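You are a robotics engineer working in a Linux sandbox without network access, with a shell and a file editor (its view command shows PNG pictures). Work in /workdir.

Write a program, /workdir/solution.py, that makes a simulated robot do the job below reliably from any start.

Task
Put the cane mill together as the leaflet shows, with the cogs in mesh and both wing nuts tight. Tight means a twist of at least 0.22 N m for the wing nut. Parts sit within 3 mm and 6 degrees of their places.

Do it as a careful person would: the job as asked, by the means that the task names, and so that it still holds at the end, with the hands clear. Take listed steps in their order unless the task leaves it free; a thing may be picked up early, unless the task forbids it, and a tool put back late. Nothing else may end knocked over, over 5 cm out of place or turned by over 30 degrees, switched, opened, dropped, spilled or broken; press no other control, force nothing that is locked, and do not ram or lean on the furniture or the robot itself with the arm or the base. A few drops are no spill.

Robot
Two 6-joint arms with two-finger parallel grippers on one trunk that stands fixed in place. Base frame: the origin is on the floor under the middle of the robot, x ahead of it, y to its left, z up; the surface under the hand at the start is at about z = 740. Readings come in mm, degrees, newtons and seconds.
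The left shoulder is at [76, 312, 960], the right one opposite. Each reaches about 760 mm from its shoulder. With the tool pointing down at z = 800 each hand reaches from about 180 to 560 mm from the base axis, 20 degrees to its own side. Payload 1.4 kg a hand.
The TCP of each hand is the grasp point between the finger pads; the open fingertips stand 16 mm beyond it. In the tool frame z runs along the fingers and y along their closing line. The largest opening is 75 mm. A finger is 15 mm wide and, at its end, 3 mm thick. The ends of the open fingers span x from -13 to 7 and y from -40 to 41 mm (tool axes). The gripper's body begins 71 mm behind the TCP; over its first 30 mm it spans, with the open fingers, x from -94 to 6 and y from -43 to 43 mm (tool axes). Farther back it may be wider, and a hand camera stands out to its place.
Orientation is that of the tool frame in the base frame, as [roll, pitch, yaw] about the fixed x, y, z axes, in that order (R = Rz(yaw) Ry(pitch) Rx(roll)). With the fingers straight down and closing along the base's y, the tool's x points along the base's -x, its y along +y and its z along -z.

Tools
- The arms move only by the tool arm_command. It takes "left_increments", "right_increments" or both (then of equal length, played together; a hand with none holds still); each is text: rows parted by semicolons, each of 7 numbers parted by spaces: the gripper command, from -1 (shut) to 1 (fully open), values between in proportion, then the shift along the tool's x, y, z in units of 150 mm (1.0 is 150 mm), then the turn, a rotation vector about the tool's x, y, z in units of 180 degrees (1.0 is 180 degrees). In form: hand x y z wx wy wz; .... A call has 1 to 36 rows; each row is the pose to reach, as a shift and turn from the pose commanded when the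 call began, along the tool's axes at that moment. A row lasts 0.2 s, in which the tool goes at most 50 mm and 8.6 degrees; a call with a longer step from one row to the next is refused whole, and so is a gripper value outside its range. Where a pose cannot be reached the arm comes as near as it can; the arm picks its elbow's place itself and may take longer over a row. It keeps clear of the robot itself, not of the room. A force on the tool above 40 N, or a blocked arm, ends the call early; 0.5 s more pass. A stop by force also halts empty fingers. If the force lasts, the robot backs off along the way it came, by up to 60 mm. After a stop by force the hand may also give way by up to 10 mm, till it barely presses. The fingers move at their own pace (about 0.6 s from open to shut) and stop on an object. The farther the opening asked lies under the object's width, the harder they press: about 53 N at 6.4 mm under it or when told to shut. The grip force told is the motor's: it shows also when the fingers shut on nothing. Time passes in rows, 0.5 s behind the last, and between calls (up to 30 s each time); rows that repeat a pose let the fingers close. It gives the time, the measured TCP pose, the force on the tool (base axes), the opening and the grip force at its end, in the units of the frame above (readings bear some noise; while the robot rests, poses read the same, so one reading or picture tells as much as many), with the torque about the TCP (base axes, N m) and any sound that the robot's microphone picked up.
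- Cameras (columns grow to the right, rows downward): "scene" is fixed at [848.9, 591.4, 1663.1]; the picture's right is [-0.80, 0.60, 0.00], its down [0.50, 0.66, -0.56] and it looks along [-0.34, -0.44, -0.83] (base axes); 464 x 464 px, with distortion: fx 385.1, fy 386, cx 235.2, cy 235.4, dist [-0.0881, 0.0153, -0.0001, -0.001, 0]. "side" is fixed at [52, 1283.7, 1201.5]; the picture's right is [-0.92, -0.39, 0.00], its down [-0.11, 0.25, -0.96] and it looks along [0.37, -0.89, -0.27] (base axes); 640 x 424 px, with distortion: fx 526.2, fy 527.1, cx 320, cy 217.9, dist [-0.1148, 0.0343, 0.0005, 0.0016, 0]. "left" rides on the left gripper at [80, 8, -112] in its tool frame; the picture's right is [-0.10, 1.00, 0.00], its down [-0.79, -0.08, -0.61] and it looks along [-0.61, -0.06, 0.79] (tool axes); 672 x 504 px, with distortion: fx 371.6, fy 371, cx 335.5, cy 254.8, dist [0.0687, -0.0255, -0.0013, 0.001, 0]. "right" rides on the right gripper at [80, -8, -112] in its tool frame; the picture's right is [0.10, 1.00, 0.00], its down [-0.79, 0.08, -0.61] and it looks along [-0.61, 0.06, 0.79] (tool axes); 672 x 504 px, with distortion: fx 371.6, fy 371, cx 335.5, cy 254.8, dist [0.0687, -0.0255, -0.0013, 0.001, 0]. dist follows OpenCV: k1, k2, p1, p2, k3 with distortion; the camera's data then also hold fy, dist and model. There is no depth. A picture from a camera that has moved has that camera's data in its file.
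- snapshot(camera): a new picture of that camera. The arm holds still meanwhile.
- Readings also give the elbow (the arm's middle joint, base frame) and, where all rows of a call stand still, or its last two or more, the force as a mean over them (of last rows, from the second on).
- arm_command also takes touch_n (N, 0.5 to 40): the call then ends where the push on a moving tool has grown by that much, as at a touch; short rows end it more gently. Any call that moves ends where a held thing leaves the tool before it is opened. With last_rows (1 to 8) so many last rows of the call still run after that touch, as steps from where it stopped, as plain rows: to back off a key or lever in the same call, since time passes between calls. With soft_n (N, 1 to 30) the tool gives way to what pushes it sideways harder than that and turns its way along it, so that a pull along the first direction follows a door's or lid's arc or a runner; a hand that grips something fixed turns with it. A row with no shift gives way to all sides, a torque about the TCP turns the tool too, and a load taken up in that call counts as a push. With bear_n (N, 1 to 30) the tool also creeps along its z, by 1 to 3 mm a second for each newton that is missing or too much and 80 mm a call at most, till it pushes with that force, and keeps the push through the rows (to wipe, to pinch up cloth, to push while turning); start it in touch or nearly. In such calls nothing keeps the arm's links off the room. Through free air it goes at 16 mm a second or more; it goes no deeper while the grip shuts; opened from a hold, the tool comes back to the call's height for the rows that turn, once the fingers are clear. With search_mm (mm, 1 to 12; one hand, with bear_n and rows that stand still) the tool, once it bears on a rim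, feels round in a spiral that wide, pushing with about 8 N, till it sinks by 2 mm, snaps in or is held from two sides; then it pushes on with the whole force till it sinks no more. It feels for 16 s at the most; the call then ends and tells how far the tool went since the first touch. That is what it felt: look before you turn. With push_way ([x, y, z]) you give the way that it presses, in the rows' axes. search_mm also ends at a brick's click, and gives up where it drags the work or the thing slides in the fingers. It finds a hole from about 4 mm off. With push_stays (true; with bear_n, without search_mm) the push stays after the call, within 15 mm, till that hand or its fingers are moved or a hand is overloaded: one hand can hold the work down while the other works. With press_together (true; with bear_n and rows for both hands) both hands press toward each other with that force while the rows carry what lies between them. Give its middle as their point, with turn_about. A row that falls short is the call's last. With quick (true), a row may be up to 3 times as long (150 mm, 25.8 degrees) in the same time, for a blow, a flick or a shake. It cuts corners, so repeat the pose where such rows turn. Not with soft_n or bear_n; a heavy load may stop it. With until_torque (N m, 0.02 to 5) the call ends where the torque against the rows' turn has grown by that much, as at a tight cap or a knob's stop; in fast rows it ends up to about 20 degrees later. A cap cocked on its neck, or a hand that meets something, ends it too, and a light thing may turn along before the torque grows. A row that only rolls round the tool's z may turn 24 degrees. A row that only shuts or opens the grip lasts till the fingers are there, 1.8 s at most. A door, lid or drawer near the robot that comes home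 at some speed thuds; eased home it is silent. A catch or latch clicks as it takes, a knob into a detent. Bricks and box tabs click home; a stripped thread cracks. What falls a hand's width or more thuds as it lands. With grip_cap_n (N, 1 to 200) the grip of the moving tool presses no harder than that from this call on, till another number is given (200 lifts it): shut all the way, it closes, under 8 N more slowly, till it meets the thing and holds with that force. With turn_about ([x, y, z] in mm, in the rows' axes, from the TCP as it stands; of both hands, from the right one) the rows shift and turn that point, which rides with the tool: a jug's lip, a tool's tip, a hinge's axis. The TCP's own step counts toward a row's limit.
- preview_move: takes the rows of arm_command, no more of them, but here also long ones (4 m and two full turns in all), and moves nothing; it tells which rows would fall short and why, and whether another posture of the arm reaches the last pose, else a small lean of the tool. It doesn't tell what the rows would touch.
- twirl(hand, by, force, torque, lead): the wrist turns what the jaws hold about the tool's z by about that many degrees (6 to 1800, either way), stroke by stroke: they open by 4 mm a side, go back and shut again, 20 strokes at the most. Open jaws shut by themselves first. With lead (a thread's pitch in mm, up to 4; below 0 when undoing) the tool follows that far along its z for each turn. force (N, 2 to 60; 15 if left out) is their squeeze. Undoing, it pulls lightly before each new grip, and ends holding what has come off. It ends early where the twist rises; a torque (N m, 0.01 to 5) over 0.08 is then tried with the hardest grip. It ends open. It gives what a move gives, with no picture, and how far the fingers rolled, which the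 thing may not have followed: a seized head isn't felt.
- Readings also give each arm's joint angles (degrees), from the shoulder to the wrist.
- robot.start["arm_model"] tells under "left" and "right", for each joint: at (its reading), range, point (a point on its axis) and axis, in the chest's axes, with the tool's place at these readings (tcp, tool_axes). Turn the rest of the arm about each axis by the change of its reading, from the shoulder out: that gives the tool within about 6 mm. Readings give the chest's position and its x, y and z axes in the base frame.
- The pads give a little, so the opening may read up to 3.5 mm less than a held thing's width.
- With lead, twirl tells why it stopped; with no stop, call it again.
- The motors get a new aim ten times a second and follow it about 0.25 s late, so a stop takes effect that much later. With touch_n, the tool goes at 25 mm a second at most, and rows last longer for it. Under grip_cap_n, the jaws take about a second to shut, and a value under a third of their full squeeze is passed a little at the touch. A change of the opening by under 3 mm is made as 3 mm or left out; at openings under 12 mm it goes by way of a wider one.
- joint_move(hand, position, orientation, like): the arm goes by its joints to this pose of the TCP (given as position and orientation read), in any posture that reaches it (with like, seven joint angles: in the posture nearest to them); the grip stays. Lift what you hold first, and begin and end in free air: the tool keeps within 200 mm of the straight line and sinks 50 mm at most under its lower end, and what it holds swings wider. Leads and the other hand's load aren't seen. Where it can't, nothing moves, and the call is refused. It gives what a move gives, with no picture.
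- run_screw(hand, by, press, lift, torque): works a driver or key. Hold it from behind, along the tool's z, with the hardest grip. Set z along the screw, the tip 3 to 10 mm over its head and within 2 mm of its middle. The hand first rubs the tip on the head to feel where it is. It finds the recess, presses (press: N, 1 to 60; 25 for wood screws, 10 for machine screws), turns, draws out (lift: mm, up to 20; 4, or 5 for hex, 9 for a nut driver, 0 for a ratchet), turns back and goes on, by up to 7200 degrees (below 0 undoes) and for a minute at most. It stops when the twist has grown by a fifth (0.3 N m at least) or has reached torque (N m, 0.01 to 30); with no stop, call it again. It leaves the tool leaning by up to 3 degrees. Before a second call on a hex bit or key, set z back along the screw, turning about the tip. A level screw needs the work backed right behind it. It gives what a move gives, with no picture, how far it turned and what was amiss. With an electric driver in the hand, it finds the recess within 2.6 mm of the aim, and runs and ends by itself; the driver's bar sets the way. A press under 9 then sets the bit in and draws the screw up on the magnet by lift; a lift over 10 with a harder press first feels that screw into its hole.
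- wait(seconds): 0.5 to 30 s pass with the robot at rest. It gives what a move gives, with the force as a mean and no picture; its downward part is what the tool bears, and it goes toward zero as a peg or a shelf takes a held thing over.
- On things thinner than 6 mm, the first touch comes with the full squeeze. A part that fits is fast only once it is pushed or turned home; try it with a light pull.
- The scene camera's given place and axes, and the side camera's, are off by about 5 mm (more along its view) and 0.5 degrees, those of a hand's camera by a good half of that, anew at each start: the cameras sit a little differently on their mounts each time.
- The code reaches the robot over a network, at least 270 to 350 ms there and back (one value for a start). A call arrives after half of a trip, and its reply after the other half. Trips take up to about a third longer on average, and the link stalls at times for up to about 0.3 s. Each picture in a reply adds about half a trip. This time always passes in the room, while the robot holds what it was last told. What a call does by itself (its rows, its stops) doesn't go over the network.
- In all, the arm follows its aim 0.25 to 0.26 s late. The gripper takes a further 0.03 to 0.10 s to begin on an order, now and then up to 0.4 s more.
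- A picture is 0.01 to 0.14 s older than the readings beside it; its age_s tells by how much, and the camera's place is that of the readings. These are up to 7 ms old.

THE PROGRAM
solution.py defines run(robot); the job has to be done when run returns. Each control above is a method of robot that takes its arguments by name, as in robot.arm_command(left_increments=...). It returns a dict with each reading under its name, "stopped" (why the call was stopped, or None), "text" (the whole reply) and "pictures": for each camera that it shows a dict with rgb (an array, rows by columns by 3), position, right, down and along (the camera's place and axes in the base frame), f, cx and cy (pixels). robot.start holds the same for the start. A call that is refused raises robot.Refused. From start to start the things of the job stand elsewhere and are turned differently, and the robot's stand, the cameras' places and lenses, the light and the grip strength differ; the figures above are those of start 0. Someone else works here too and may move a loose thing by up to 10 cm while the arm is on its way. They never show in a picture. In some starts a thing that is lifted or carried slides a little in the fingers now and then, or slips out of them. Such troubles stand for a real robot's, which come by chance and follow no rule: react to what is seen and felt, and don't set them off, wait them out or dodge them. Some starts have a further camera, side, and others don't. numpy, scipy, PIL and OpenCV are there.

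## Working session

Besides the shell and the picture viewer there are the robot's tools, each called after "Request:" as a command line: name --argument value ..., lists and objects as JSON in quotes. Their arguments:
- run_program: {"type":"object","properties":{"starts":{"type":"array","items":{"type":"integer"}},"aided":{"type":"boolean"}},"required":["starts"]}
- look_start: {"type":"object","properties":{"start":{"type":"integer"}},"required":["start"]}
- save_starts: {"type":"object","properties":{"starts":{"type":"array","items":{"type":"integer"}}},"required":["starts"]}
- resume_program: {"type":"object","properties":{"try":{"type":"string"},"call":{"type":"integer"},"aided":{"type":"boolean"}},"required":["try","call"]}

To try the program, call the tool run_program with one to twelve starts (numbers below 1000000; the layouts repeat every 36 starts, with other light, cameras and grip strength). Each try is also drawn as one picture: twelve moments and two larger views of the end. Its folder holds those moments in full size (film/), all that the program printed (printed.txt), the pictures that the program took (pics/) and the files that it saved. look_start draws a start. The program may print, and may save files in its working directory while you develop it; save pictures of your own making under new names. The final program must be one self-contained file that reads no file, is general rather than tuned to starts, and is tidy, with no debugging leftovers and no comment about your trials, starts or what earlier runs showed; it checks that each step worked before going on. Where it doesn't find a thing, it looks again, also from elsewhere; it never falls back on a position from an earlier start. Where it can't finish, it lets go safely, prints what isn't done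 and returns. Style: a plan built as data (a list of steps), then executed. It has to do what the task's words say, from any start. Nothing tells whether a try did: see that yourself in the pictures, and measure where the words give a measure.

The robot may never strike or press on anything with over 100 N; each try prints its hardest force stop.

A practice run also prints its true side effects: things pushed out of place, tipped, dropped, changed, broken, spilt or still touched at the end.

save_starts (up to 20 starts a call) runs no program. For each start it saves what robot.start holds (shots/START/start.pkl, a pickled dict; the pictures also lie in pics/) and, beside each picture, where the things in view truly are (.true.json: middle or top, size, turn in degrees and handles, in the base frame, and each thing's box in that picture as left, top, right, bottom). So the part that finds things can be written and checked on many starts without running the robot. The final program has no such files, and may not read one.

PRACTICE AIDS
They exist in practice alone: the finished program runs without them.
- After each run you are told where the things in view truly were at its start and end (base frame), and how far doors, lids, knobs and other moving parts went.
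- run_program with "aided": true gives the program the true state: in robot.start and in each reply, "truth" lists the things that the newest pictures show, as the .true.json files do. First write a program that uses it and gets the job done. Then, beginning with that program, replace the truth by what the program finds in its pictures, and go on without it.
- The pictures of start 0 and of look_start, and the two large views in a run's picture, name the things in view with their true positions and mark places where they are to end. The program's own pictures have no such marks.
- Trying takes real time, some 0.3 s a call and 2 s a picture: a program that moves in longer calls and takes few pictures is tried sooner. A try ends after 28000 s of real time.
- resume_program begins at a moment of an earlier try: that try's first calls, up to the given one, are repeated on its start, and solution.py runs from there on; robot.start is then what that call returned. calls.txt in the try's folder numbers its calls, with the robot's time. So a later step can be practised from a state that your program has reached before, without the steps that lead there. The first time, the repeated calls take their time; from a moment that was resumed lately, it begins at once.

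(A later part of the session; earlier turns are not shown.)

```bash
cd /workdir; cat src/a_head.py src/b_solids.py src/c_models.py src/d_vision.py
```

```text
"""Assembles the cane mill with two arms, guided by the hand cameras.

Every part has a small solid model. Fitting the models' edges to pictures gives the places of
the parts and, against the fixed bed, the errors of the arms. Lengths are mm, angles degrees.
"""
import collections
import contextlib
import functools
import itertools
from typing import Callable, NamedTuple

import cv2
import numpy as np
from scipy.linalg import block_diag
from scipy.optimize import least_squares
from scipy.sparse.csgraph import dijkstra
from scipy.spatial import ConvexHull
from scipy.spatial.transform import Rotation

cv2.setNumThreads(1)

# ---------------------------------------------------------------------------------- geometry

UP = np.array([0.0, 0.0, 1.0])


def vec(*values):
    return np.array(values, float)


def norm(v):
    return float(np.linalg.norm(v))


def wrap(angle, period=360.0):
    return (angle + period / 2) % period - period / 2


def rot_x(angle):
    c, s = np.cos(np.radians(angle)), np.sin(np.radians(angle))
    return np.array([[1.0, 0, 0], [0, c, -s], [0, s, c]])


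def rot_y(angle):
    c, s = np.cos(np.radians(angle)), np.sin(np.radians(angle))
    return np.array([[c, 0, s], [0, 1.0, 0], [-s, 0, c]])


def rot_z(angle):
    c, s = np.cos(np.radians(angle)), np.sin(np.radians(angle))
    return np.array([[c, -s, 0], [s, c, 0], [0, 0, 1.0]])


def turn(rotation_vector):
    return cv2.Rodrigues(np.radians(np.asarray(rotation_vector, float)))[0]


def turn_of(matrix):
    return Rotation.from_matrix(matrix).as_rotvec(degrees=True)


class Pose:
    """A place p and axes R; pose @ other chains two poses, pose(points) carries points."""

    def __init__(self, p=(0, 0, 0), R=np.eye(3)):
        self.p, self.R = np.array(p, float), np.array(R, float)

    def __matmul__(self, other):
        return Pose(self.p + self.R @ other.p, self.R @ other.R)

    def __call__(self, points):
        return np.asarray(points, float) @ self.R.T + self.p

    def inv(self):
        return Pose(-self.R.T @ self.p, self.R.T)

    def shifted(self, shift):
        return Pose(self.p + shift, self.R)

    def nudged(self, step):
        """Shifted by step[:3] and turned about its own place by step[3:], in the outer axes."""
        return Pose(self.p + step[:3], turn(step[3:]) @ self.R)

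    def minus(self, other):
        """The step that nudges other into this pose."""
        return np.r_[self.p - other.p, turn_of(self.R @ other.R.T)]

    def turned_about(self, point, matrix):
        return Pose(point + matrix @ (self.p - point), matrix @ self.R)

    @property
    def yaw(self):
        return float(np.degrees(np.arctan2(self.R[1, 0], self.R[0, 0])))

    @property
    def tilt(self):
        return float(np.degrees(np.arccos(np.clip(self.R[2, 2], -1, 1))))


def upright(x, y, z, yaw=0.0):
    return Pose((x, y, z), rot_z(yaw))


# ------------------------------------------------------------------------------ solid models

def spread(count):
    return (np.arange(count) + 0.5) / count


class Block:
    """A convex solid with flat faces. Edges that lie lower than floor are not looked for."""

    def __init__(self, corners, weight=1.0, floor=-np.inf, step=3.0):
        self.corners = np.array(corners, float)
        planes = ConvexHull(self.corners).equations
        self.planes = planes[np.unique(np.round(planes, 4) + 0.0, axis=0, return_index=True)[1]]
        on = np.abs(self.corners @ self.planes[:, :3].T + self.planes[:, 3]) < 1e-3
        points, tangents, faces = [np.zeros((0, 3))], [np.zeros((0, 3))], [np.zeros((0, 2), int)]
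        for i, j in itertools.combinations(range(len(self.corners)), 2):
            shared = np.flatnonzero(on[i] & on[j])
            a, b = self.corners[i], self.corners[j]
            if weight and len(shared) >= 2 and max(a[2], b[2]) > floor:
                count = max(1, int(norm(b - a) / step + 0.37))
                points.append(a + np.outer(spread(count), b - a))
                tangents.append(np.tile((b - a) / norm(b - a), (count, 1)))
                faces.append(np.tile(shared[:2], (count, 1)))
        self.points, self.tangents = np.vstack(points), np.vstack(tangents)
        self.faces, self.weight = np.vstack(faces), weight

    def edges(self, eye):
        facing = self.planes[:, :3] @ eye + self.planes[:, 3] > 0
        fronts = facing[self.faces].sum(1)
        return self.points, self.tangents, self.weight * np.choose(fronts, [0.0, 1.0, 0.6])


class Rim:
    """A level circle that shows as an edge and hides nothing, such as the mouth of a hole.

    One that is sunk under the face at z is put where it seems to lie on that face.
    """
    planes = corners = None

    def __init__(self, radius, z, at=(0, 0), weight=1.0, step=2.0, faces_up=True, sunk=0.0):
        angles = 2 * np.pi * spread(int(np.clip(2 * np.pi * radius / step + 0.37, 10, 60)))
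        self.outward = np.c_[np.cos(angles), np.sin(angles), 0 * angles]
        self.points = self.outward * radius + (*at, z)
        self.tangents = np.cross(UP, self.outward)
        self.weight, self.sense, self.sunk = weight, 1 if faces_up else -1, sunk

    def edges(self, eye):
        over = self.sense * (eye[2] - self.points[0, 2])
        seeming = self.points + (eye - self.points) * (1, 1, 0) * self.sunk / (max(over, 20) + self.sunk)
        return seeming, self.tangents, np.full(len(self.points), self.weight * (over > 0))


class Wire:
    """A bent line that shows as an edge from everywhere and hides nothing."""
    planes = corners = None

    def __init__(self, bends, weight=1.0, step=2.0):
        points, tangents = [], []
        for a, b in zip(np.array(bends[:-1], float), np.array(bends[1:], float)):
            count = max(2, int(norm(b - a) / step + 0.37))
            points.append(a + np.outer(spread(count), b - a))
            tangents.append(np.tile((b - a) / norm(b - a), (count, 1)))
        self.points, self.tangents, self.weight = np.vstack(points), np.vstack(tangents), weight

    def edges(self, eye):
        return self.points, self.tangents, np.full(len(self.points), self.weight)


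class Round:
    """An upright cylinder or cone; weights are those of its lower rim, outline and upper rim."""

    def __init__(self, radius, low, high, at=(0, 0), top_radius=None, weights=(0, 1, 1), step=2.5):
        self.radii = vec(radius, top_radius or radius)
        self.low, self.high, self.at, self.weights = low, high, vec(*at, 0), weights
        self.rims = [Rim(r, z, at, step=step) for r, z in zip(self.radii, (low, high))]
        self.slope = (self.radii[0] - self.radii[1]) / (high - low)
        self.levels = spread(max(1, int((high - low) / step + 0.37)))
        angles = 2 * np.pi * spread(12)
        ring = np.c_[np.cos(angles), np.sin(angles), 0 * angles]
        self.corners = np.vstack([self.at + ring * r + z * UP for r, z in zip(self.radii, (low, high))])
        normals = (ring + self.slope * UP) / np.hypot(1, self.slope)
        offsets = -np.einsum("ij,ij->i", normals, self.at + ring * radius * 0.966 + low * UP)
        self.planes = np.vstack([np.c_[normals, offsets], [0, 0, 1, -high], [0, 0, -1, low]])

    def edges(self, eye):
        found = []
        for rim, weight, sense in zip(self.rims, self.weights[::2], (-1, 1)):
            sight = eye - rim.points
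            wall = np.einsum("ij,ij->i", rim.outward + self.slope * UP, sight) > 0
            fronts = wall.astype(int) + (sense * sight[:, 2] > 0)
            found.append((rim.points, rim.tangents, weight * np.choose(fronts, [0.0, 1.0, 0.6])))
        sight = eye - self.at - self.low * UP
        cosine = (self.radii[0] - self.slope * sight[2]) / max(norm(sight[:2]), 1e-6)
        for sense in (-1, 1):
            angle = np.arctan2(sight[1], sight[0]) + sense * np.arccos(np.clip(cosine, -1, 1))
            out = vec(np.cos(angle), np.sin(angle), 0)
            a = self.at + out * self.radii[0] + self.low * UP
            b = self.at + out * self.radii[1] + self.high * UP
            count = len(self.levels)
            found.append((a + np.outer(self.levels, b - a), np.tile((b - a) / norm(b - a), (count, 1)),
                          np.full(count, self.weights[1] * (abs(cosine) < 1))))
        return [np.concatenate(column) for column in zip(*found)]


def box(xs, ys, zs, **options):
    return Block(list(itertools.product(xs, ys, zs)), **options)


class Model:
    """The shapes that make up one thing, in its own frame."""

    def __init__(self, *shapes):
        self.shapes = shapes
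        self.solids = [shape for shape in shapes if shape.planes is not None]
        self.corners = np.vstack([solid.corners for solid in self.solids])
        most = max(len(solid.planes) for solid in self.solids)
        self.planes = np.array([np.resize(solid.planes, (most, 4)) for solid in self.solids])
        self.middle = (self.corners.min(0) + self.corners.max(0)) / 2
        self.radius = np.linalg.norm(self.corners - self.middle, axis=1).max()

    def edges(self, eye):
        """Points, tangents and weights of the edges that face an eye."""
        return [np.concatenate(column) for column in zip(*(s.edges(eye) for s in self.shapes))]

    def hides(self, eye, points, grown=-0.25):
        """Which points lie in or behind this thing, seen from the eye."""
        rays = points - eye
        share = np.clip(rays @ (self.middle - eye) / np.einsum("ij,ij->i", rays, rays), 0, 1)
        hidden = np.linalg.norm(eye + rays * share[:, None] - self.middle, axis=1) < self.radius + 3
        if hidden.any():
            outside = (self.planes[..., :3] @ eye + self.planes[..., 3] - grown)[..., None]
            rate = self.planes[..., :3] @ rays[hidden].T
            cross = -outside / np.where(np.abs(rate) < 1e-9, 1e-9, rate)
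            enter = np.where(rate <= -1e-9, cross, 0).max(1)
            leave = np.where(rate > -1e-9, cross, 1).min(1)
            hidden[hidden] = (np.maximum(enter, 0) < np.minimum(leave, 1)).any(0)
        return hidden

    def gaps(self, points):
        """How far each point lies outside this thing (a little less near its corners)."""
        return (self.planes[..., :3] @ points.T + self.planes[..., 3:]).max(1).min(0)

    def body(self):
        """The biggest of the solids."""
        return Model(max(self.solids, key=lambda solid: np.ptp(solid.corners, axis=0).prod()))

    def paint(self):
        """Some points inside the body, whose colour in a picture stands for the thing's."""
        points = self.body.skin(self.body.radius / 6)
        return self.body.middle + 0.7 * (points[::len(points) // 80 + 1] - self.body.middle)

    @functools.lru_cache(None)
    def skin(self, step):
        """Points that cover the surface at about this spacing."""
        low, high = self.corners.min(0), self.corners.max(0)
        axes = [np.linspace(a, b, int((b - a) / step) + 2) for a, b in zip(low, high)]
        grid = np.stack(np.meshgrid(*axes), -1).reshape(-1, 3)
        heights = self.planes[..., :3] @ grid.T + self.planes[..., 3:]
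        solid = heights.max(1).argmin(0)
        heights = heights[solid, :, np.arange(len(grid))]
        gaps, normals = heights.max(1), self.planes[solid, heights.argmax(1), :3]
        points = (grid - normals * gaps[:, None])[np.abs(gaps) < 0.55 * step]
        return np.vstack([points[self.gaps(points) < 0.3], self.corners])


# ---------------------------------------------------------------------------------- the mill
# Each part's frame stands under its axis. The bed's lies on its top, in the middle hole, with
# x along the row of holes to the right and y away from the spout.

TABLE, NEAR_EDGE = 740.0, 280.0
BED_HEIGHT, PIN = 34.0, 120.2
HOLES, RODS, PEGS, RECESS = (-52, 0, 52), (-112, 112), ((3, -44), (49, -44)), (-46, -54)


def roller(*top):
    tooth = [(r, side * half, z) for r, half in ((21, 2.8), (28.8, 1.6)) for side in (-1, 1) for z in (72, 81)]
    tooth += [(r, 0, z) for r in (21, 28.8) for z in (69, 84)]
    teeth = [Block(tooth @ rot_z(30 * k).T, weight=0.15) for k in range(12)]
    return Model(Round(6, 1, 16, weights=(0.5, 1, 0)), Round(22, 16, 86, weights=(1, 1, 1)), *teeth, *top)


def wing_nut():
    outline = [(6, 1.5), (6, 10), (11.3, 19.2), (18, 20.8), (21.8, 16), (20.3, 8), (15, 3)]
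    wings = [Block([(side * x, y, z) for x, z in outline for y in (-2.2, 2.2)], weight=0.6, floor=11, step=1.5)
             for side in (-1, 1)]
    return Model(Round(8.2, 0, 11, weights=(0.2, 0.3, 1), step=1.5), Rim(4.45, 11, weight=2, step=1.5),
                 Rim(4.45, 0, weight=2, step=1.5, faces_up=False), *wings)


def guide():
    window = [(14.4 * np.cos(angle), 38.3 + 14.4 * np.sin(angle)) for angle in np.linspace(0, 2 * np.pi, 17)]
    return Model(box((-33, 33), (-7, 7), (0, 62)), *[Wire([(x, y, z) for x, z in window], 0.7, 3) for y in (-7, 7)])


SQUARE_END = box((-4.3, 4.3), (-4.3, 4.3), (130, 146), floor=131, step=2)
MODELS = {
    "bed": Model(box((-145, 145), (-82, 46), (-BED_HEIGHT, 0), floor=-1, step=5),
                 Rim(22.6, 0, RECESS, step=3), *[Rim(10.6, 0, (x, 0)) for x in HOLES],
                 *[Round(4, 0, 113.5, (x, 0), weights=(0, 0.5, 1), step=4) for x in RODS],
                 *[Round(2.5, 0, 10, at, weights=(0, 0, 0)) for at in PEGS],
                 box((-51, -41), (-104, -82), (-20, -6), weight=0)),
    "leaflet": Model(Block([(x, y, z) for x in (-218, 218) for y, z in ((-85, 0), (85, 0), (0, 285))], step=8)),
    "rack": Model(box((-118, 118), (-26, 26), (0, 22), floor=1, step=5)),
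    "bush": Model(Round(8.3, 0, 1, top_radius=9.75, weights=(0.5, 0, 0.3), step=2), Round(9.75, 1, 10.5, weights=(0, 1, 0), step=2),
                  Round(14, 10.5, 19, weights=(1, 1, 1), step=2), Rim(6.7, 19, sunk=1.2), Rim(6.55, 0, faces_up=False, sunk=0.5)),
    "side roller": roller(Round(6, 86, 113, weights=(0, 1, 0.5))),
    "drive roller": roller(Round(6, 86, 130, weights=(0, 1, 0)), SQUARE_END),
    "post": Model(box((-15, 15), (-15, 15), (0, 82)), Rim(4.8, 82), Rim(4.8, 0, faces_up=False)),
    "beam": Model(box((-130, 130), (-22, 22), (0, 18), step=4),
                  *[Rim(10.6, 18, (x, 0)) for x in HOLES], *[Rim(4.7, 18, (x, 0)) for x in RODS]),
    "guide": guide(),
    "strainer": Model(Round(22, 0, 24, weights=(0.4, 1, 1)), Rim(19.2, 24)),
    "crank": Model(box((-13.1, 13.1), (-13, 13), (0, 23), step=2), box((13.1, 130), (-7.7, 7.7), (0.3, 12.3)),
                   Round(4, 12.3, 42.8, (PIN, 0))),
    "grip": Model(Round(10.9, 0, 39.5, top_radius=13.1, weights=(0.7, 1, 0), step=2),
                  Round(13.1, 39.5, 46, top_radius=7.9, weights=(0.3, 1, 1), step=2), Rim(4.7, 0, faces_up=False)),
    "wing nut": wing_nut(),
}

# The turn after which a thing is the same again; round things are left out.
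PERIODS = {"bed": 360, "leaflet": 180, "rack": 180, "side roller": 30, "drive roller": 90, "post": 90,
           "beam": 180, "guide": 180, "crank": 360, "wing nut": 180}

WEIGHTS = {"side roller": 2.4, "drive roller": 2.6, "beam": 4.7, "post": 0.5, "guide": 0.7, "crank": 0.6}      # newtons


def laid(kind, R):
    """The pose in which a thing with these axes touches the level z = 0."""
    return Pose((0, 0, -(MODELS[kind].corners @ R[2]).min()), R)


# The ways in which each part can rest: upright, on its side, and then any others.
STANCES = {kind: [laid(kind, R) for R in (np.eye(3), *others)] for kind, others in {
    "bush": (rot_y(90), rot_y(67), rot_y(180)), "strainer": (rot_y(90), rot_y(180)), "grip": (rot_y(87),),
    "post": (rot_y(90),), "beam": (), "guide": (rot_x(90), rot_y(90)),
    "side roller": (rot_y(84) @ rot_z(15),), "drive roller": (rot_y(84) @ rot_z(15),),
    "crank": (rot_y(2.5) @ rot_x(90), rot_y(2.5) @ rot_x(-90), rot_y(-8.5) @ rot_x(180)),
    "wing nut": (rot_x(90), rot_x(120), rot_x(180))}.items()}

# How far a part may lean when it is let go, and still rock back into its stance.
LEANS = {"bush": 20, "strainer": 20, "wing nut": 20, "crank": 20, "grip": 10, "post": 10, "guide": 5}

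# Ranges of redness, blueness and brightness, as logarithms against the bare table.
GREEN = (-0.9, -0.25), (-0.5, 0.15), (-3, 1)
WOOD = (0.1, 0.37), (-0.46, -0.16), (-1.5, 0.6)
IRON_RED = (0.33, 0.7), (-0.5, 0.08), (-3, 0)
COLOURS = {
    "bed": GREEN, "beam": GREEN, "rack": WOOD, "post": WOOD, "side roller": IRON_RED, "drive roller": IRON_RED,
    "leaflet": ((-0.25, -0.02), (0.02, 0.3), (0.15, 2)),
    "bush": ((-0.05, 0.55), (-1.05, -0.46), (-2, 0.8)),
    "guide": ((0.08, 0.45), (-1.5, -0.8), (-1.3, 0.6)),
    "crank": ((0.6, 1.5), (-0.3, 0.25), (-2.2, 0.3)),
    "grip": ((0.1, 0.48), (-0.33, 0.08), (-3, -0.7)),
    "strainer": ((-0.22, 0.04), (-0.06, 0.25), (-2, -0.35)),
    "wing nut": ((-0.25, 0.12), (-0.2, 0.25), (-4, 2)),
}

# ---------------------------------------------------------------------------------- the hands
# A finger's sections are (z, least x, greatest x, thickness) in the tool's frame.

FINGER = ((15.5, -6, 6, 2.6), (6.7, -13, 6.6, 4.2), (-11.5, -29, 6.7, 7.4), (-31, -46, 7, 15),
          (-52, -78, 7, 24), (-71, -94, 7, 24))
FINGER_LINES = (((7.2, 2.7, 13.6), (7.3, 7.3, -12.7), (7.5, 9.6, -19.7), (7.6, 14.6, -31.7), (7.6, 23.4, -52.7)),
                ((-5.3, 0.25, 13.1), (-12.1, 0.1, 5.4), (-23.9, 0.55, -8.1), (-38.9, 1.55, -25.1)),
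                ((6.4, 0.3, 14.1), (6.4, 1.7, 14.1)))
PALM = box((-94, 7), (-43, 43), (-101, -71), weight=0)
WRIST = Model(box((-85, 0), (-40, 40), (-210, -101), weight=0), box((0, 106), (-30, 30), (-140, -97), weight=0))
FOREARM = Model(box((-60, 60), (-48, 48), (0, 300), weight=0))


@functools.lru_cache(None)
def hand_model(opening):
    return Model(PALM, *[Block([(x, side * (opening / 2 + y), z) for z, *xs, thickness in sections
                                for x in xs for y in (0, thickness)], weight=0)
                         for side in (-1, 1) for sections in (FINGER[:3], FINGER[2:])])


def finger_outline(opening):
    return Model(PALM, *[Wire([(x, side * (opening / 2 + y), z) for x, y, z in line], step=1.5)
                         for side in (-1, 1) for line in FINGER_LINES])


def beads(a, b, radius):
    """Balls (x, y, z, radius) that fill a rod from a to b."""
    count = int(norm(np.subtract(b, a)) / (0.7 * radius)) + 2
    return np.c_[np.linspace(a, b, count), np.full(count, radius)]


@functools.lru_cache(None)
def hand_balls(opening, side):
    fingers = Model(*hand_model(opening).solids[1:])
    fine, coarse = fingers.skin(4.5), hand_model(opening).skin(7.5)
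    points = np.vstack([fine[fine[:, 2] > -20], coarse[coarse[:, 2] <= -20]])
    return np.vstack([np.c_[points, np.zeros(len(points))], beads((-44, 0, -125), (-44, 0, -170), 35),
                      beads((-10, 0, -125), (70, 8 * side, -122), 12), [(85, 8 * side, -118, 21)]])


# ---------------------------------------------------------------------------------- pictures

def sample(image, uv):
    """The image's values at the places uv (any shape that ends in 2)."""
    flat = np.asarray(uv, np.float32).reshape(-1, 2)
    width = 1024
    grid = np.resize(flat, (len(flat) // width + 1, width, 2))
    values = cv2.remap(image, grid, None, cv2.INTER_LINEAR, borderMode=cv2.BORDER_REPLICATE)
    return values.reshape(-1, *image.shape[2:])[:len(flat)].reshape(uv.shape[:-1] + image.shape[2:])


class View:
    """A picture, its lens and the pose of its camera (x right, y down, z along)."""

    def __init__(self, picture):
        self.rgb = np.asarray(picture["rgb"])
        self.focal = vec(picture["f"], picture.get("fy", picture["f"]))
        self.centre = vec(picture["cx"], picture["cy"])
        self.dist = np.array(picture.get("dist", np.zeros(5)), float)
        u, _, v = np.linalg.svd(np.array([picture["right"], picture["down"], picture["along"]], float).T)
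        self.pose = Pose(picture["position"], u @ v)
        self.size = vec(*self.rgb.shape[1::-1])
        self.screens, self.table_tint = [], None

    @property
    @functools.lru_cache(3)
    def light(self):
        return cv2.GaussianBlur(self.rgb.astype(np.float32) ** 2 / 255, (0, 0), 0.6)

    def project(self, points):
        """Pixels and depths of points."""
        local = (points - self.pose.p) @ self.pose.R
        depth = local[..., 2]
        x, y = np.moveaxis(np.clip(local[..., :2] / np.maximum(depth, 1)[..., None], -1.3, 1.3), -1, 0)
        k1, k2, p1, p2, k3 = self.dist
        r2 = x * x + y * y
        gain = 1 + r2 * (k1 + r2 * (k2 + r2 * k3))
        uv = np.stack([x * gain + 2 * p1 * x * y + p2 * (r2 + 2 * x * x),
                       y * gain + p1 * (r2 + 2 * y * y) + 2 * p2 * x * y], -1)
        return uv * self.focal + self.centre, depth

    def rays(self, uv):
        """Unit directions through pixels."""
        lens = np.array([[self.focal[0], 0, self.centre[0]], [0, self.focal[1], self.centre[1]], [0, 0, 1]])
        flat = cv2.undistortPoints(np.asarray(uv, float).reshape(-1, 1, 2), lens, self.dist)[:, 0]
        rays = np.c_[flat, np.ones(len(flat))] @ self.pose.R.T
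        return rays / np.linalg.norm(rays, axis=1, keepdims=True)

    def on_level(self, uv, z):
        rays = self.rays(uv)
        return self.pose.p + rays * ((z - self.pose.p[2]) / np.minimum(rays[:, 2], -1e-3))[:, None]

    def frames(self, points, margin=4):
        uv, depth = self.project(points)
        return (depth > 20) & (uv > margin).all(-1) & (uv < self.size - 1 - margin).all(-1)

    def shows(self, points, things=()):
        """Which points are in the picture and hidden neither by the things nor by a hand."""
        seen = self.frames(points)
        covers = [(thing.model, thing.pose, -0.25) for thing in things]
        for model, pose, grown in covers + [(m, self.pose @ p, g) for m, p, g in self.screens]:
            if seen.any():
                back = pose.inv()
                seen[seen] = ~model.hides(back(self.pose.p), back(points[seen]), grown)
        return seen

    def across(self, points, tangents):
        """Pixels of edge points, the edges' normals in the picture and the foreshortening."""
        uv, depth = self.project(points)
        along = self.project(points + 0.1 * tangents)[0] - uv
        length = np.maximum(np.linalg.norm(along, axis=-1, keepdims=True), 1e-9)
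        return uv, along[..., ::-1] / length * (1, -1), length[..., 0] * depth * 10 / self.focal[0]

    def edge_profiles(self, uv, normals, reach):
        """The strength of an edge at each half pixel within reach of the places uv."""
        offsets = np.arange(-reach - 1, reach + 1.01, 0.5)
        sideways = normals[:, ::-1] * (1, -1)
        grid = (uv[:, None, None] + offsets[:, None, None] * normals[:, None, None]
                + vec(-2, -1, 0, 1, 2)[:, None] * sideways[:, None, None])
        lines = sample(self.light, grid).mean(2)
        slope = (lines[:, 4:] - lines[:, :-4]) * 0.25 + (lines[:, 3:-1] - lines[:, 1:-3]) * 0.5
        colour = slope - slope.mean(2, keepdims=True)
        tone = np.sqrt(255 * lines.mean((1, 2)) + 64)[:, None]
        gain = 765 / (tone * np.sqrt(tone + 6))
        return offsets[2:-2], gain * np.sqrt((slope ** 2).mean(2) + 4 * (colour ** 2).mean(2))

    @functools.lru_cache(6)
    def edge_layers(self):
        """For six directions of the normal, how surely (up to 255) each pixel lies on an edge."""
        tone = np.sqrt(255 * cv2.blur(self.light.mean(2), (5, 5)) + 64)
        slopes = np.array([cv2.Sobel(self.light, -1, *order, ksize=3, scale=1 / 8) for order in ((1, 0), (0, 1))])
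        slopes = 2 * slopes - slopes.mean(3, keepdims=True)
        slopes *= (765 / (tone * np.sqrt(tone + 6)))[..., None]
        xx, xy, yy = ((slopes[i] * slopes[j]).mean(2) for i, j in ((0, 0), (0, 1), (1, 1)))
        layers = []
        for c, s in [rot_z(30 * k)[:2, 0].tolist() for k in range(6)]:
            across = c * c * xx + 2 * c * s * xy + s * s * yy
            layers.append(np.uint8(255 * (across / (xx + yy + 1e-3)) ** 2 * saturate(np.sqrt(np.abs(across)))))
        return layers

    @functools.lru_cache(8)
    def edge_maps(self, blur):
        """The same for an edge within blur pixels."""
        square = np.ones((2 * (blur // 2) + 1,) * 2, np.uint8)
        return np.array([cv2.GaussianBlur(cv2.dilate(layer, square), (0, 0), 0.5 * blur) for layer in self.edge_layers()])

    @functools.lru_cache(3)
    def tints(self):
        """Each pixel's redness, blueness and brightness, as logarithms against the bare table."""
        red, green, blue = cv2.split(0.5 * cv2.log(self.light + 0.25))
        tints = np.dstack([red - green, blue - green, green])
        if self.table_tint is None:
            spots = np.array(list(itertools.product(range(280, 840, 12), range(-560, 560, 12), [TABLE])), float)
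            table = sample(tints, self.project(spots[self.shows(spots)])[0])
            table = table[(np.abs(table[:, :2] - (0.08, -0.12)) < (0.16, 0.25)).all(1)]
            self.table_tint = np.median(table, axis=0) if len(table) > 20 else np.float32([0.08, -0.12, 2])
        return tints - self.table_tint

    @functools.lru_cache(6)
    def likeness(self, kind):
        """From 0 to 1, how much each pixel has the colour of this kind of thing."""
        inside = [np.minimum(tint - low, high - tint) / soft
                  for tint, (low, high), soft in zip(cv2.split(self.tints()), COLOURS[kind], (0.08, 0.08, 0.25))]
        return np.clip(0.5 + np.min(inside, 0), 0, 1) * (self.bores() if kind == "wing nut" else 1)

    def bores(self):
        """From 0 to 1, how surely each pixel is near a dark spot with bright pixels all round it."""
        tone, line = self.tints()[..., 2], np.ones((1, 23), np.uint8)
        slant = np.eye(17, dtype=np.uint8)
        closed = [cv2.morphologyEx(tone, cv2.MORPH_CLOSE, np.ascontiguousarray(element))
                  for element in (line, line.T, slant, slant[::-1])]
        depth = cv2.GaussianBlur(np.min(closed, 0) - tone, (0, 0), 1.0)
        return cv2.dilate(np.clip((depth - 0.35) / 0.4, 0, 1), cv2.getStructuringElement(cv2.MORPH_ELLIPSE, (15, 15)))


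class Thing:
    """A part or fixture: its kind, its model and where it is believed to be."""

    def __init__(self, kind, pose, model=None):
        self.kind, self.pose, self.model = kind, pose, model or MODELS[kind]
        self.seat = None        # once it is built in, the pose that it should have
        self.haunts = []        # while it is carried, the poses that it comes from and goes to


def visible_edges(view, thing, scene):
    """The thing's edge points that the view shows, with tangents and weights, in its own frame."""
    points, tangents, weights = thing.model.edges(thing.pose.inv()(view.pose.p))
    keep = weights > 0
    others = [other for other in scene if other is not thing]
    keep[keep] = view.shows(thing.pose(points[keep]), [thing] + others)
    return points[keep], tangents[keep], weights[keep]


def visible_faces(view, thing, scene):
    """Points of the thing's body that the view shows, in its own frame."""
    points = thing.model.paint
    return points[view.shows(thing.pose(points), [other for other in scene if other is not thing])]


def saturate(strength):
    return strength ** 2 / (strength ** 2 + 4.0 ** 2)


def match_edges(view, points, tangents, reach):
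    """For model edge points, the likeliest picture edge: normals, offsets and confidences."""
    uv, normals, length = view.across(points, tangents)
    offsets, strength = view.edge_profiles(uv, normals, np.ceil(reach * 2 + 1))
    before, here, after = strength[:, :-2], strength[:, 1:-1], strength[:, 2:]
    peak = (here >= before) & (here > after)
    places = offsets[1:-1] + 0.25 * np.clip((before - after) / np.minimum(before - 2 * here + after, -1e-6), -1, 1)
    merit = peak * saturate(here) * here ** 0.25 * np.exp(-0.5 * (places / reach) ** 2)
    best = np.arange(len(uv)), merit.argmax(1)
    return uv, normals, places[best], peak[best] * saturate(here[best]) * np.minimum(1, 1.5 * length)


def edge_slopes(view, points, normals):
    """How many pixels each edge point moves across its edge per mm along the base's axes."""
    uv = view.project(points)[0]
    return np.stack([np.einsum("ij,ij->i", view.project(points + 0.05 * axis)[0] - uv, normals)
                     for axis in np.eye(3)], 1) / 0.05


def step_slopes(slopes, points, pivot):
    """The same for a step (shift, turn) of a pose at the pivot."""
    return np.c_[slopes, np.cross(points - pivot, slopes) * np.pi / 180]
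```

```bash
cd /workdir; cat src/e_fit.py src/f_arm.py
```

```text
# ----------------------------------------------------------------------------------- fitting

def loose(*sigmas, axes=np.eye(3)):
    """The spread of a pose: how far it may shift along, and turn about, each of the axes."""
    return (np.kron(np.eye(2), axes) * sigmas)[:, np.flatnonzero(sigmas)]


def hinged(scope, lever):
    """The same spread, where its turns go about a point from which the lever leads to the pose."""
    shifts, turns = np.split(scope, 2)
    return np.vstack([shifts + np.cross(np.radians(turns), lever, axis=0), turns])


def set_poses(poses):
    for owner, pose in poses.items():
        owner.pose = pose


def best_of(results):
    """Of results that begin with their merit, the best one."""
    return max(results, key=lambda result: result[0])


def fit(views, things, scene, spreads, reaches, rider=None):
    """Moves the views and things that have a spread until the things' edges meet the pictures'.

    The rider is a thing in the hand of the first view: it moves along with that.
    Returns how much the pictures told about each of them, as an information matrix of its step.
    """
    starts = {owner: owner.pose for owner in spreads}
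    columns = {owner: slice(6 * k, 6 * k + 6) for k, owner in enumerate(spreads)}
    basis = block_diag(*spreads.values())
    if rider:
        basis[columns[rider]] += hinged(basis[columns[views[0]]], rider.pose.p - views[0].pose.p)
    amounts, edges = np.zeros(basis.shape[1]), {}
    for count, reach in enumerate(reaches):
        told, pull = np.zeros((len(basis), len(basis))), np.zeros(len(basis))
        for view, thing in itertools.product(views, things):
            if count % 3 == 0:
                edges[view, thing] = visible_edges(view, thing, scene)
            points, tangents, weights = edges[view, thing]
            if len(points) < 4:
                continue
            points = thing.pose(points)
            _, normals, offsets, trust = match_edges(view, points, tangents @ thing.pose.R.T, reach)
            slopes, rates = edge_slopes(view, points, normals), np.zeros((len(points), len(basis)))
            for owner, sense in ((thing, 1), (view, -1)):
                if owner in spreads:
                    rates[:, columns[owner]] = sense * step_slopes(slopes, points, owner.pose.p)
            weights = weights * trust / (1 + (offsets / (0.6 * reach)) ** 2) ** 2 / 0.8 ** 2
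            told += rates.T @ (rates * weights[:, None])
            pull += rates.T @ (weights * offsets)
        amounts += np.linalg.solve(basis.T @ told @ basis + np.eye(len(amounts)), basis.T @ pull - amounts)
        set_poses({owner: starts[owner].nudged((basis @ amounts)[columns[owner]]) for owner in spreads})
    return {owner: told[part, part] for owner, part in columns.items()}


def edge_support(views, thing, scene):
    """The share of the thing's visible edges that the pictures confirm, and how many there are."""
    met = total = 0.0
    for view in views:
        points, tangents, weights = visible_edges(view, thing, scene)
        if len(points):
            _, _, offsets, trust = match_edges(view, thing.pose(points), tangents @ thing.pose.R.T, 1.0)
            met += weights @ (trust * np.exp(-0.5 * (offsets / 0.8) ** 2))
            total += weights.sum()
    return met / (total + 3), total


def stepped_pixels(view, thing, points, steps):
    """Where points of the thing come to lie in the picture after each of the small steps."""
    points = thing.pose(points)
    pixels = view.project(points)[0]
    return [np.clip(pixels[:, k] + 0.5 + steps @ step_slopes(
        edge_slopes(view, points, np.eye(2)[[k] * len(points)]), points, thing.pose.p).T,
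        0, view.size[k] - 1).astype(int) for k in (1, 0)]


def step_scores(views, thing, scene, steps, blur):
    """For each step of the thing, how well the pictures show its edges and its colour."""
    edges, colours, edge_count, colour_count = np.zeros(len(steps)), np.zeros(len(steps)), 3.0, 3.0
    for view in views:
        points, tangents, weights = visible_edges(view, thing, scene)
        if len(points) < 4:
            continue
        some = slice(None, None, len(points) // 120 + 1)
        points, tangents, weights = points[some], tangents[some], weights[some] * some.step
        normals = view.across(thing.pose(points), tangents @ thing.pose.R.T)[1]
        layers = np.round(np.arctan2(normals[:, 1], normals[:, 0]) * 6 / np.pi).astype(int) % 6
        edges += view.edge_maps(blur)[(layers, *stepped_pixels(view, thing, points, steps))] @ weights
        edge_count += weights.sum()
        points = visible_faces(view, thing, scene)
        if len(points):
            colours += view.likeness(thing.kind)[tuple(stepped_pixels(view, thing, points, steps))].sum(1)
            colour_count += len(points)
    return edges / 255 / edge_count + 0.5 * colours / colour_count


def search(views, thing, scene, scope, blurs):
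    """Tries many poses within the scope, more narrowly each round; returns the best score."""
    dice = np.random.default_rng(0)
    count = 60 * scope.shape[1] ** 2
    for blur in blurs:
        steps = np.vstack([np.zeros(6), dice.uniform(-1, 1, (count, scope.shape[1])) @ scope.T])
        scores = step_scores(views, thing, scene, steps * (blur / blurs[0]) ** 1.3, blur)
        thing.pose = thing.pose.nudged(steps[scores.argmax()] * (blur / blurs[0]) ** 1.3)
    return scores.max()


# ------------------------------------------------------------------------------------ an arm
# A posture is the six angles that move, counted so that both arms share one chain of links.

LINKS = np.array([[(0, 0, 0), (0, 0, 1)], [(20, 0, 0), (0, 1, 0)], [(0, 0, 264), (0, 1, 0)],
                  [(-60, 0, 245), (0, 1, 0)], [(0, 0, 73.9), (1, 0, 0)], [(0, 0, 0), (0, 0, 1)]])
FLANGE = vec(44, 0, 166.4)
LOWEST, HIGHEST = vec(-100, -80, 32, -83, -83, -113), vec(100, 112, 168, 83, 83, 113)
STIFFNESS = np.radians([80, 80, 80, 10, 10, 10])            # N m per degree
FRICTION = vec(0.3, 1.18, 0.8, 0.64, 0.64, 0.6)             # degrees that a joint trails its command
SHOULDER, WRIST_JOINTS = vec(0, 1, 0, 0, 0, 0), vec(0, 0, 0, 1, 1, 1)
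# A dying shake of the wrist, which leaves its joints where they are told to be in spite of friction.
SHAKE = np.outer([1, -0.92, 0.85, -0.77, 0.69, -0.62, 0.54, -0.39, 0], [0, 0, 0, 2.5, 1.85, 1.85])
BACKLASH = 0.11                                             # degrees that the first joint lags behind its reading
PLAY = vec(0.07, 0.05, 0.05, 0.08, 0.1, 0.1)                # degrees that no calibration explains
# An arm's errors: joint offsets, sag per N m, shift of the shoulder, shift and turn of the hand.
USUAL_ERRORS = vec(*[0] * 6, 0, 0.1, 0.1, 0.3, 0.3, 0, *[0] * 9)
ERROR_SIZES = vec(*[2.0] * 6, 0.01, 0.06, 0.06, 0.2, 0.2, 0.1, 2, 2, 2, 1.2, 1.2, 1.5, 0.2, 0.2, 0.2)


def chain(posture):
    """The joints' places and axes and the tool's pose, counted from the shoulder."""
    place, R, places, axes = np.zeros(3), np.eye(3), [], []
    for angle, (link, axis) in zip(posture, LINKS):
        place = place + R @ link
        places.append(place)
        axes.append(R @ axis)
        R = R @ turn(axis * angle)
    return np.array(places), np.array(axes), Pose(place + R @ FLANGE, R)


def unchain(pose):
    """The posture that puts the tool at this pose; the elbow stays straight if it is too far."""
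    wrist = pose.p - pose.R @ FLANGE
    swing = np.degrees(np.arctan2(wrist[1], wrist[0]))
    R = rot_z(-swing) @ pose.R
    lean, dip = np.degrees([np.arcsin(np.clip(-R[1, 2], -1, 1)), np.arctan2(R[0, 2], R[2, 2]) % (2 * np.pi)])
    roll = Pose(R=rot_x(-lean) @ rot_y(-dip) @ R).yaw
    out, _, up = vec(norm(wrist[:2]), 0, wrist[2]) - LINKS[1, 0] - rot_y(dip) @ LINKS[4, 0]
    upper, lower = norm(LINKS[2, 0]), norm(LINKS[3, 0])
    bend = np.arccos(np.clip((out ** 2 + up ** 2 - upper ** 2 - lower ** 2) / (2 * upper * lower), -1, 1))
    shoulder = np.degrees(np.arctan2(out, up) - np.arctan2(lower * np.sin(bend), upper + lower * np.cos(bend)))
    elbow = np.degrees(bend - np.arctan2(*LINKS[3, 0, ::2]))
    return vec(swing, shoulder, elbow, dip - shoulder - elbow, lean, roll)


def lever_rates(places, axes, point):
    """The point's shift per radian of each joint, which is also its torque per newton."""
    return np.cross(axes, point - places).T


def own_weight(posture):
    """The torques that the arm's weight puts on its joints."""
    places, axes, tool = chain(posture)
    torques = np.zeros(6)
    for point, weight, joints in ((places[2], 10, 2), (places[3], 8, 3), (tool((-40, 0, -115)), 12, 6)):
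        levers = point - places[:joints]
        torques[:joints] -= weight * (axes[:joints, 0] * levers[:, 1] - axes[:joints, 1] * levers[:, 0]) / 1000
    return torques


@functools.lru_cache(8000)
def aimed(heading, pitch, bank=0):
    """The tool's axes with the fingers leaning by pitch toward the heading; without bank, they close level."""
    return rot_z(heading) @ rot_x(bank) @ rot_y(-pitch) @ np.diag([-1.0, 1, -1])


def eased(count):
    return 0.5 - 0.5 * np.cos(np.pi * np.arange(1, count + 1) / count)


class Trouble(Exception):
    """Something did not go as planned."""


class Lost(Trouble):
    """A thing is not where it was believed to be."""

    def __init__(self, thing, how):
        super().__init__(f"the {thing.kind} {how}")
        self.thing = thing


class Push(NamedTuple):
    """A force (N, base axes) at a point in the tool's frame, and a twist (N m) about the vertical."""
    force: np.ndarray = np.zeros(3)
    point: np.ndarray = np.zeros(3)
    twist: float = 0.0


class Arm:
    """One arm: where its hand truly is, and commands that make up for its soft, sticky joints."""

    def __init__(self, robot, name):
        self.robot, self.name, self.side = robot, name, 1 if name == "left" else -1
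        self.shoulder = np.round(robot.start["chest position"]) + vec(60, 300 * self.side, 0)
        self.errors, self.fix = USUAL_ERRORS.copy(), Pose()
        self.bias, self.band, self.ways = vec(0, -0.2, -0.1, -0.1, 0, 0), FRICTION.copy(), np.zeros(6)
        self.opening, self.strain, self.swing = 75.0, np.zeros(6), 0.0
        self.held, self.grasp, self.span, self.watching = None, None, 0.0, False
        self.read(robot.start)
        self.sent = self.posture.copy()
        self.first_picture = robot.start["pictures"][name]
        self.mount = chain(self.posture)[2].shifted(self.shoulder).inv() @ View(self.first_picture).pose

    def read(self, reply):
        R = Rotation.from_euler("xyz", reply[self.name + "_orientation"], degrees=True).as_matrix()
        self.posture = unchain(Pose(reply[self.name + "_position"] - self.shoulder, R))
        self.width, self.reply = reply[self.name + "_width"], reply
        self.swing = np.clip(self.swing, self.posture[0] - BACKLASH, self.posture[0] + BACKLASH)

    def check_load(self):
        if self.held and self.width < 0.6 * self.span:
            thing, self.held = self.held, None
            thing.pose = self.tool @ self.grasp
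            raise Lost(thing, "has slipped out of the fingers")

    def tool_at(self, posture, errors=None):
        """The hand's true pose when the joints read this posture."""
        offsets, sag, shift, hand = np.split(self.errors if errors is None else errors, [6, 12, 15])
        tool = chain(posture + offsets + sag * own_weight(posture + offsets))[2]
        return tool.shifted(self.shoulder + shift) @ Pose().nudged(hand) @ self.fix

    def posture_for(self, pose):
        offsets, sag, shift, hand = np.split(self.errors, [6, 12, 15])
        angles = unchain((pose @ (Pose().nudged(hand) @ self.fix).inv()).shifted(-self.shoulder - shift))
        return angles - offsets - sag * own_weight(angles - sag * own_weight(angles))

    @property
    def stand(self):
        """The posture, with the first joint where its backlash has left it."""
        return np.r_[self.swing, self.posture[1:]]

    @property
    def tool(self):
        return self.tool_at(self.stand)

    def room(self, pose):
        """How many degrees the joint nearest to its limit has left at this pose."""
        posture = self.posture_for(pose)
        return min((posture - LOWEST).min(), (HIGHEST - posture).min())

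    def give(self, posture, push):
        """How many degrees the joints give under the held thing's weight and a push."""
        places, axes, tool = chain(posture)
        torques = push.force @ lever_rates(places, axes, tool(push.point)) / 1000 + push.twist * axes[:, 2]
        if self.held:
            middle = tool(self.grasp(self.held.model.middle))
            torques += WEIGHTS.get(self.held.kind, 0.0) * lever_rates(places, axes, middle)[2] / 1000
        return torques / STIFFNESS

    def send(self, commands, opening=None, **options):
        """Plays postures as rows, adding rows where a step is too long. Returns why it stopped."""
        self.opening = self.opening if opening is None else opening
        rows, last = [], self.sent
        for command in commands:
            step = chain(command)[2].minus(chain(last)[2]) / (3 if options.get("quick") else 1)
            rows += list(np.linspace(last, command, 2 + int(max(norm(step[:3]) / 46, norm(step[3:]) / 8)))[1:])
            last = command
        for first in range(0, len(rows), 36):
            origin, lines = chain(self.sent)[2].inv(), []
            for row in rows[first:first + 36]:
                step = origin @ chain(row)[2]
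                numbers = self.opening / 37.5 - 1, *step.p / 150, *turn_of(step.R) / 180
                lines.append(" ".join(f"{number:.6f}" for number in numbers))
            reply = self.robot.arm_command(**{self.name + "_increments": ";".join(lines)}, **options)
            self.read(reply)
            self.sent = rows[first:first + 36][-1]
            broken_off = reply["stopped"] or "bear_n" in options or "out of reach" in reply["text"]
            if broken_off:
                self.get_in_step()
            self.check_load()
            if broken_off:
                return reply["stopped"] or "it fell short"
        return None

    def get_in_step(self):
        """Commands the pose in which the arm stands, after a call that has left its command unknown."""
        self.ways, self.strain = np.zeros(6), self.give(self.posture, Push())
        self.sent = np.clip(self.posture + self.bias + self.strain, LOWEST - 5, HIGHEST)
        pose = chain(self.sent)[2].shifted(self.shoulder)
        with contextlib.suppress(self.robot.Refused):
            self.read(self.robot.joint_move(
                hand=self.name, position=list(pose.p), like=self.reply[self.name + "_joint angles"],
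                orientation=list(Rotation.from_matrix(pose.R).as_euler("xyz", degrees=True))))

    def leads(self, posture, ways):
        """How far the commands have to be ahead of joints that move these ways; load adds friction."""
        return self.bias + ways * self.band * (1 + 0.075 * (own_weight(posture)[1] - 8.5) * SHOULDER)

    def follow(self, postures, push=Push(), learn=True, rest=1, **options):
        """Goes through the postures, leading each joint by its friction and by the push."""
        commands, last, moved = [], self.posture, np.zeros(6)
        lead = np.clip(self.sent - last - self.strain, self.leads(last, -1), self.leads(last, 1))
        fading = self.strain - self.give(last, push)
        for count, posture in enumerate(postures):
            self.strain = self.give(posture, push) + fading * max(0.0, 1 - (count + 1) / min(len(postures), 5))
            going = np.abs(posture - last) > 0.03
            ways = np.where(going, np.sign(posture - last), self.ways)
            lead = np.where(going, self.leads(posture, ways), lead)
            moved = np.where(ways == self.ways, moved, 0) + np.abs(posture - last) * going
            last, self.ways = np.where(going, posture, last), ways
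            commands.append(last + lead + self.strain)
            if abs(posture[0] - postures[-1][0]) > 3 * BACKLASH:
                self.swing = posture[0]
        stopped = self.send(commands + commands[-1:] * rest, **options)
        if learn and not stopped:
            self.learn(moved > 1.0)
        return stopped

    def learn(self, moved):
        """Takes note of how far the joints that have just moved trail their commands."""
        surprise = self.sent - self.strain - self.posture - self.leads(self.posture, self.ways)
        if (np.abs(surprise) > self.band + 1.5).any():
            return self.get_in_step()
        surprise = np.clip(surprise, -0.5, 0.5) * moved
        self.bias = np.clip(self.bias + 0.25 * surprise, -0.7 * FRICTION, 0.5 * FRICTION)
        self.band = np.clip(self.band + 0.2 * surprise * self.ways, 0.65 * FRICTION, 1.4 * FRICTION)

    def travel(self, corners, pace=1.0, **options):
        """Goes by the joints from corner to corner, slowing down at each."""
        postures, last = [], self.posture
        for corner in corners:
            poses = [chain(posture)[2] for posture in np.linspace(last, corner, 5)]
            steps = [b.minus(a) for a, b in zip(poses, poses[1:])]
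            length = 4 * max(max(norm(step[:3]) / 42, norm(step[3:]) / 7.5) for step in steps)
            postures += [last + share * (corner - last) for share in eased(2 + int(1.5 * length / pace))]
            last = corner
        return self.follow(postures, **options)

    def line(self, start, goal, speed):
        """The postures of a straight move at about this many mm a second."""
        step = goal.minus(start)
        count = 1 + int(max(norm(step[:3]), 3 * norm(step[3:])) / (0.2 * speed) + 0.7)
        return [self.posture_for(start.nudged(share * step)) for share in eased(count)]

    def slide(self, goal, speed=60.0, **options):
        return self.follow(self.line(self.tool_at(self.posture), goal, speed), **options)

    def arc(self, start, pivot, angle, pace):
        """The postures in which the hand goes round an upright axis at about so many degrees a second."""
        count = 2 + int(abs(angle) / (0.2 * pace))
        shares = (eased(count) + np.arange(1, count + 1) / count) / 2
        return [self.posture_for(start.turned_about(pivot, rot_z(share * angle))) for share in shares]

    def rates(self, point):
        """Per degree of each joint, the shift of a point in the tool's frame and the turn about the vertical."""
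        places, axes, tool = chain(self.posture + self.errors[:6])
        return np.vstack([np.radians(lever_rates(places, axes, tool(point))), axes[:, 2]])

    def aim(self, point, goal, within, spin_within=None):
        """Turns the wrist alone until the shoulder alone would lower the tool's point to where it is in the goal pose.

        With spin_within, it also brings the tool's turn about the vertical to that of the goal.
        """
        extra, joints = np.zeros(6), [1, 3, 4] + [5] * bool(spin_within)
        for _ in range(3):
            rates, turns = self.rates(point), np.zeros(6)
            miss = np.r_[goal(point) - self.tool(point), goal.minus(self.tool)[5]]
            turns[joints] = np.linalg.solve(rates[:len(joints), joints], miss[:len(joints)])
            miss -= rates[:, 1] * miss[2] / rates[2, 1]
            if norm(miss[:2]) < within and abs(miss[3]) < (spin_within or np.inf):
                break
            moving = WRIST_JOINTS * (np.abs(turns) > vec(0, 0, 0, 0.12 * within, 0.17 * within, 0.4 * (spin_within or 1)))
            wanted = self.posture + moving * np.clip(turns, -3, 3)
            self.send(wanted + self.bias + self.strain + moving * (extra + np.sign(turns) * SHAKE))
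            extra += 0.5 * moving * np.clip(wanted - self.posture, -0.5, 0.5)
            self.ways = np.zeros(6)

    def sink(self, point, height, speed=12.0, free=False):
        """Takes the tool's point to this height by the shoulder alone; free says that it will touch nothing."""
        drop = height - self.tool(point)[2]
        angle = drop / self.rates(point)[2, 1]
        again, self.ways = (self.ways == np.sign(angle) * SHOULDER).all(), np.sign(angle) * SHOULDER
        first = self.sent if again else self.posture + self.leads(self.posture, self.ways) + self.strain
        self.send([first + share * angle * SHOULDER for share in np.linspace(0, 1, 2 + int(abs(drop) / (0.2 * speed)))])
        self.learn(SHOULDER * free)

    def press(self, push):
        """Builds up this push where the hand stands."""
        more = self.give(self.posture, push) - self.strain
        self.strain = self.strain + more
        return self.send([self.sent + share * more for share in (0.25, 0.5, 0.75, 1, 1)])

    def slacken(self, opening=None):
        """Takes all force out of the command, so that no joint moves when the fingers let go."""
        self.ways, self.strain = np.zeros(6), self.give(self.posture, Push())
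        return self.send([self.posture + self.bias + self.strain] * 3, opening=opening)

    def grip(self, opening, **options):
        return self.send([self.sent] * 3, opening=opening, **options)

    def snapshot(self):
        view = View(self.robot.snapshot(camera=self.name)["pictures"][self.name])
        view.pose = self.tool @ self.mount
        view.screens = [(hand_model(round(self.width)), self.mount.inv(), 1.5)]
        return view

    def correct(self, view):
        """Takes the hand to be where its fitted view says."""
        self.fix = Pose()
        self.fix = self.tool.inv() @ view.pose @ self.mount.inv()

    def find_mount(self):
        """Fits the camera's place on the hand to the outline of the fingers in its first picture."""
        view, hand, found = View(self.first_picture), Thing("hand", Pose(), finger_outline(self.width)), []
        for shift in itertools.product((0, -4, 4), (0, -3, 3), (0, -7, 7)):
            view.pose = self.mount @ Pose(shift)
            fit([view], [hand], [], {view: loose(3, 3, 4, 0.1, 0.1, 0.1)}, (8, 6, 4, 3, 2, 1.5, 1, 1))
            found.append((edge_support([view], hand, [])[0] - 0.003 * norm(view.pose.p - self.mount.p), view.pose))
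        self.mount = best_of(found)[1]

    def balls(self, posture, opening, load=None):
        """Balls that cover the hand, what it holds (points in the tool's frame) and the forearm."""
        places, _, tool = chain(posture + self.errors[:6] + self.errors[6:12] * own_weight(posture))
        hand = hand_balls(2 * round(opening / 2), self.side)
        if load is not None:
            hand = np.vstack([hand, np.c_[load, np.zeros(len(load))]])
        links = np.r_[np.linspace(places[2], places[3], 10), np.linspace(places[3], places[4], 4)]
        centres = np.vstack([self.tool_at(posture)(hand[:, :3]), links + self.shoulder])
        return centres, np.r_[hand[:, 3], np.full(len(links), 48)]

    def load(self):
        """Points that cover the held thing, in the tool's frame."""
        return self.grasp(self.held.model.skin(7)) if self.held else None

    def limbs(self, posture=None):
        """The hand, wrist and forearm as things that stand in the other arm's way and view."""
        posture = self.posture if posture is None else posture
        tool, (places, axes, _) = self.tool_at(posture), chain(posture + self.errors[:6])
        along = (places[3] - places[2]) / norm(places[3] - places[2])
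        forearm = Pose(places[2] + self.shoulder, np.array([np.cross(axes[2], along), axes[2], along]).T)
        return [Thing("arm", tool, hand_model(round(self.width))), Thing("arm", tool, WRIST),
                Thing("arm", forearm, FOREARM)]

    def facing(self, point, distance, pitch, swing):
        """The pose in which the camera has the point in the part of its picture that the fingers leave free."""
        R = aimed(np.degrees(np.arctan2(*(point - self.shoulder)[1::-1])) + swing, pitch)
        return Pose(point - R @ self.mount((0, -0.36 * distance, distance)), R)
```

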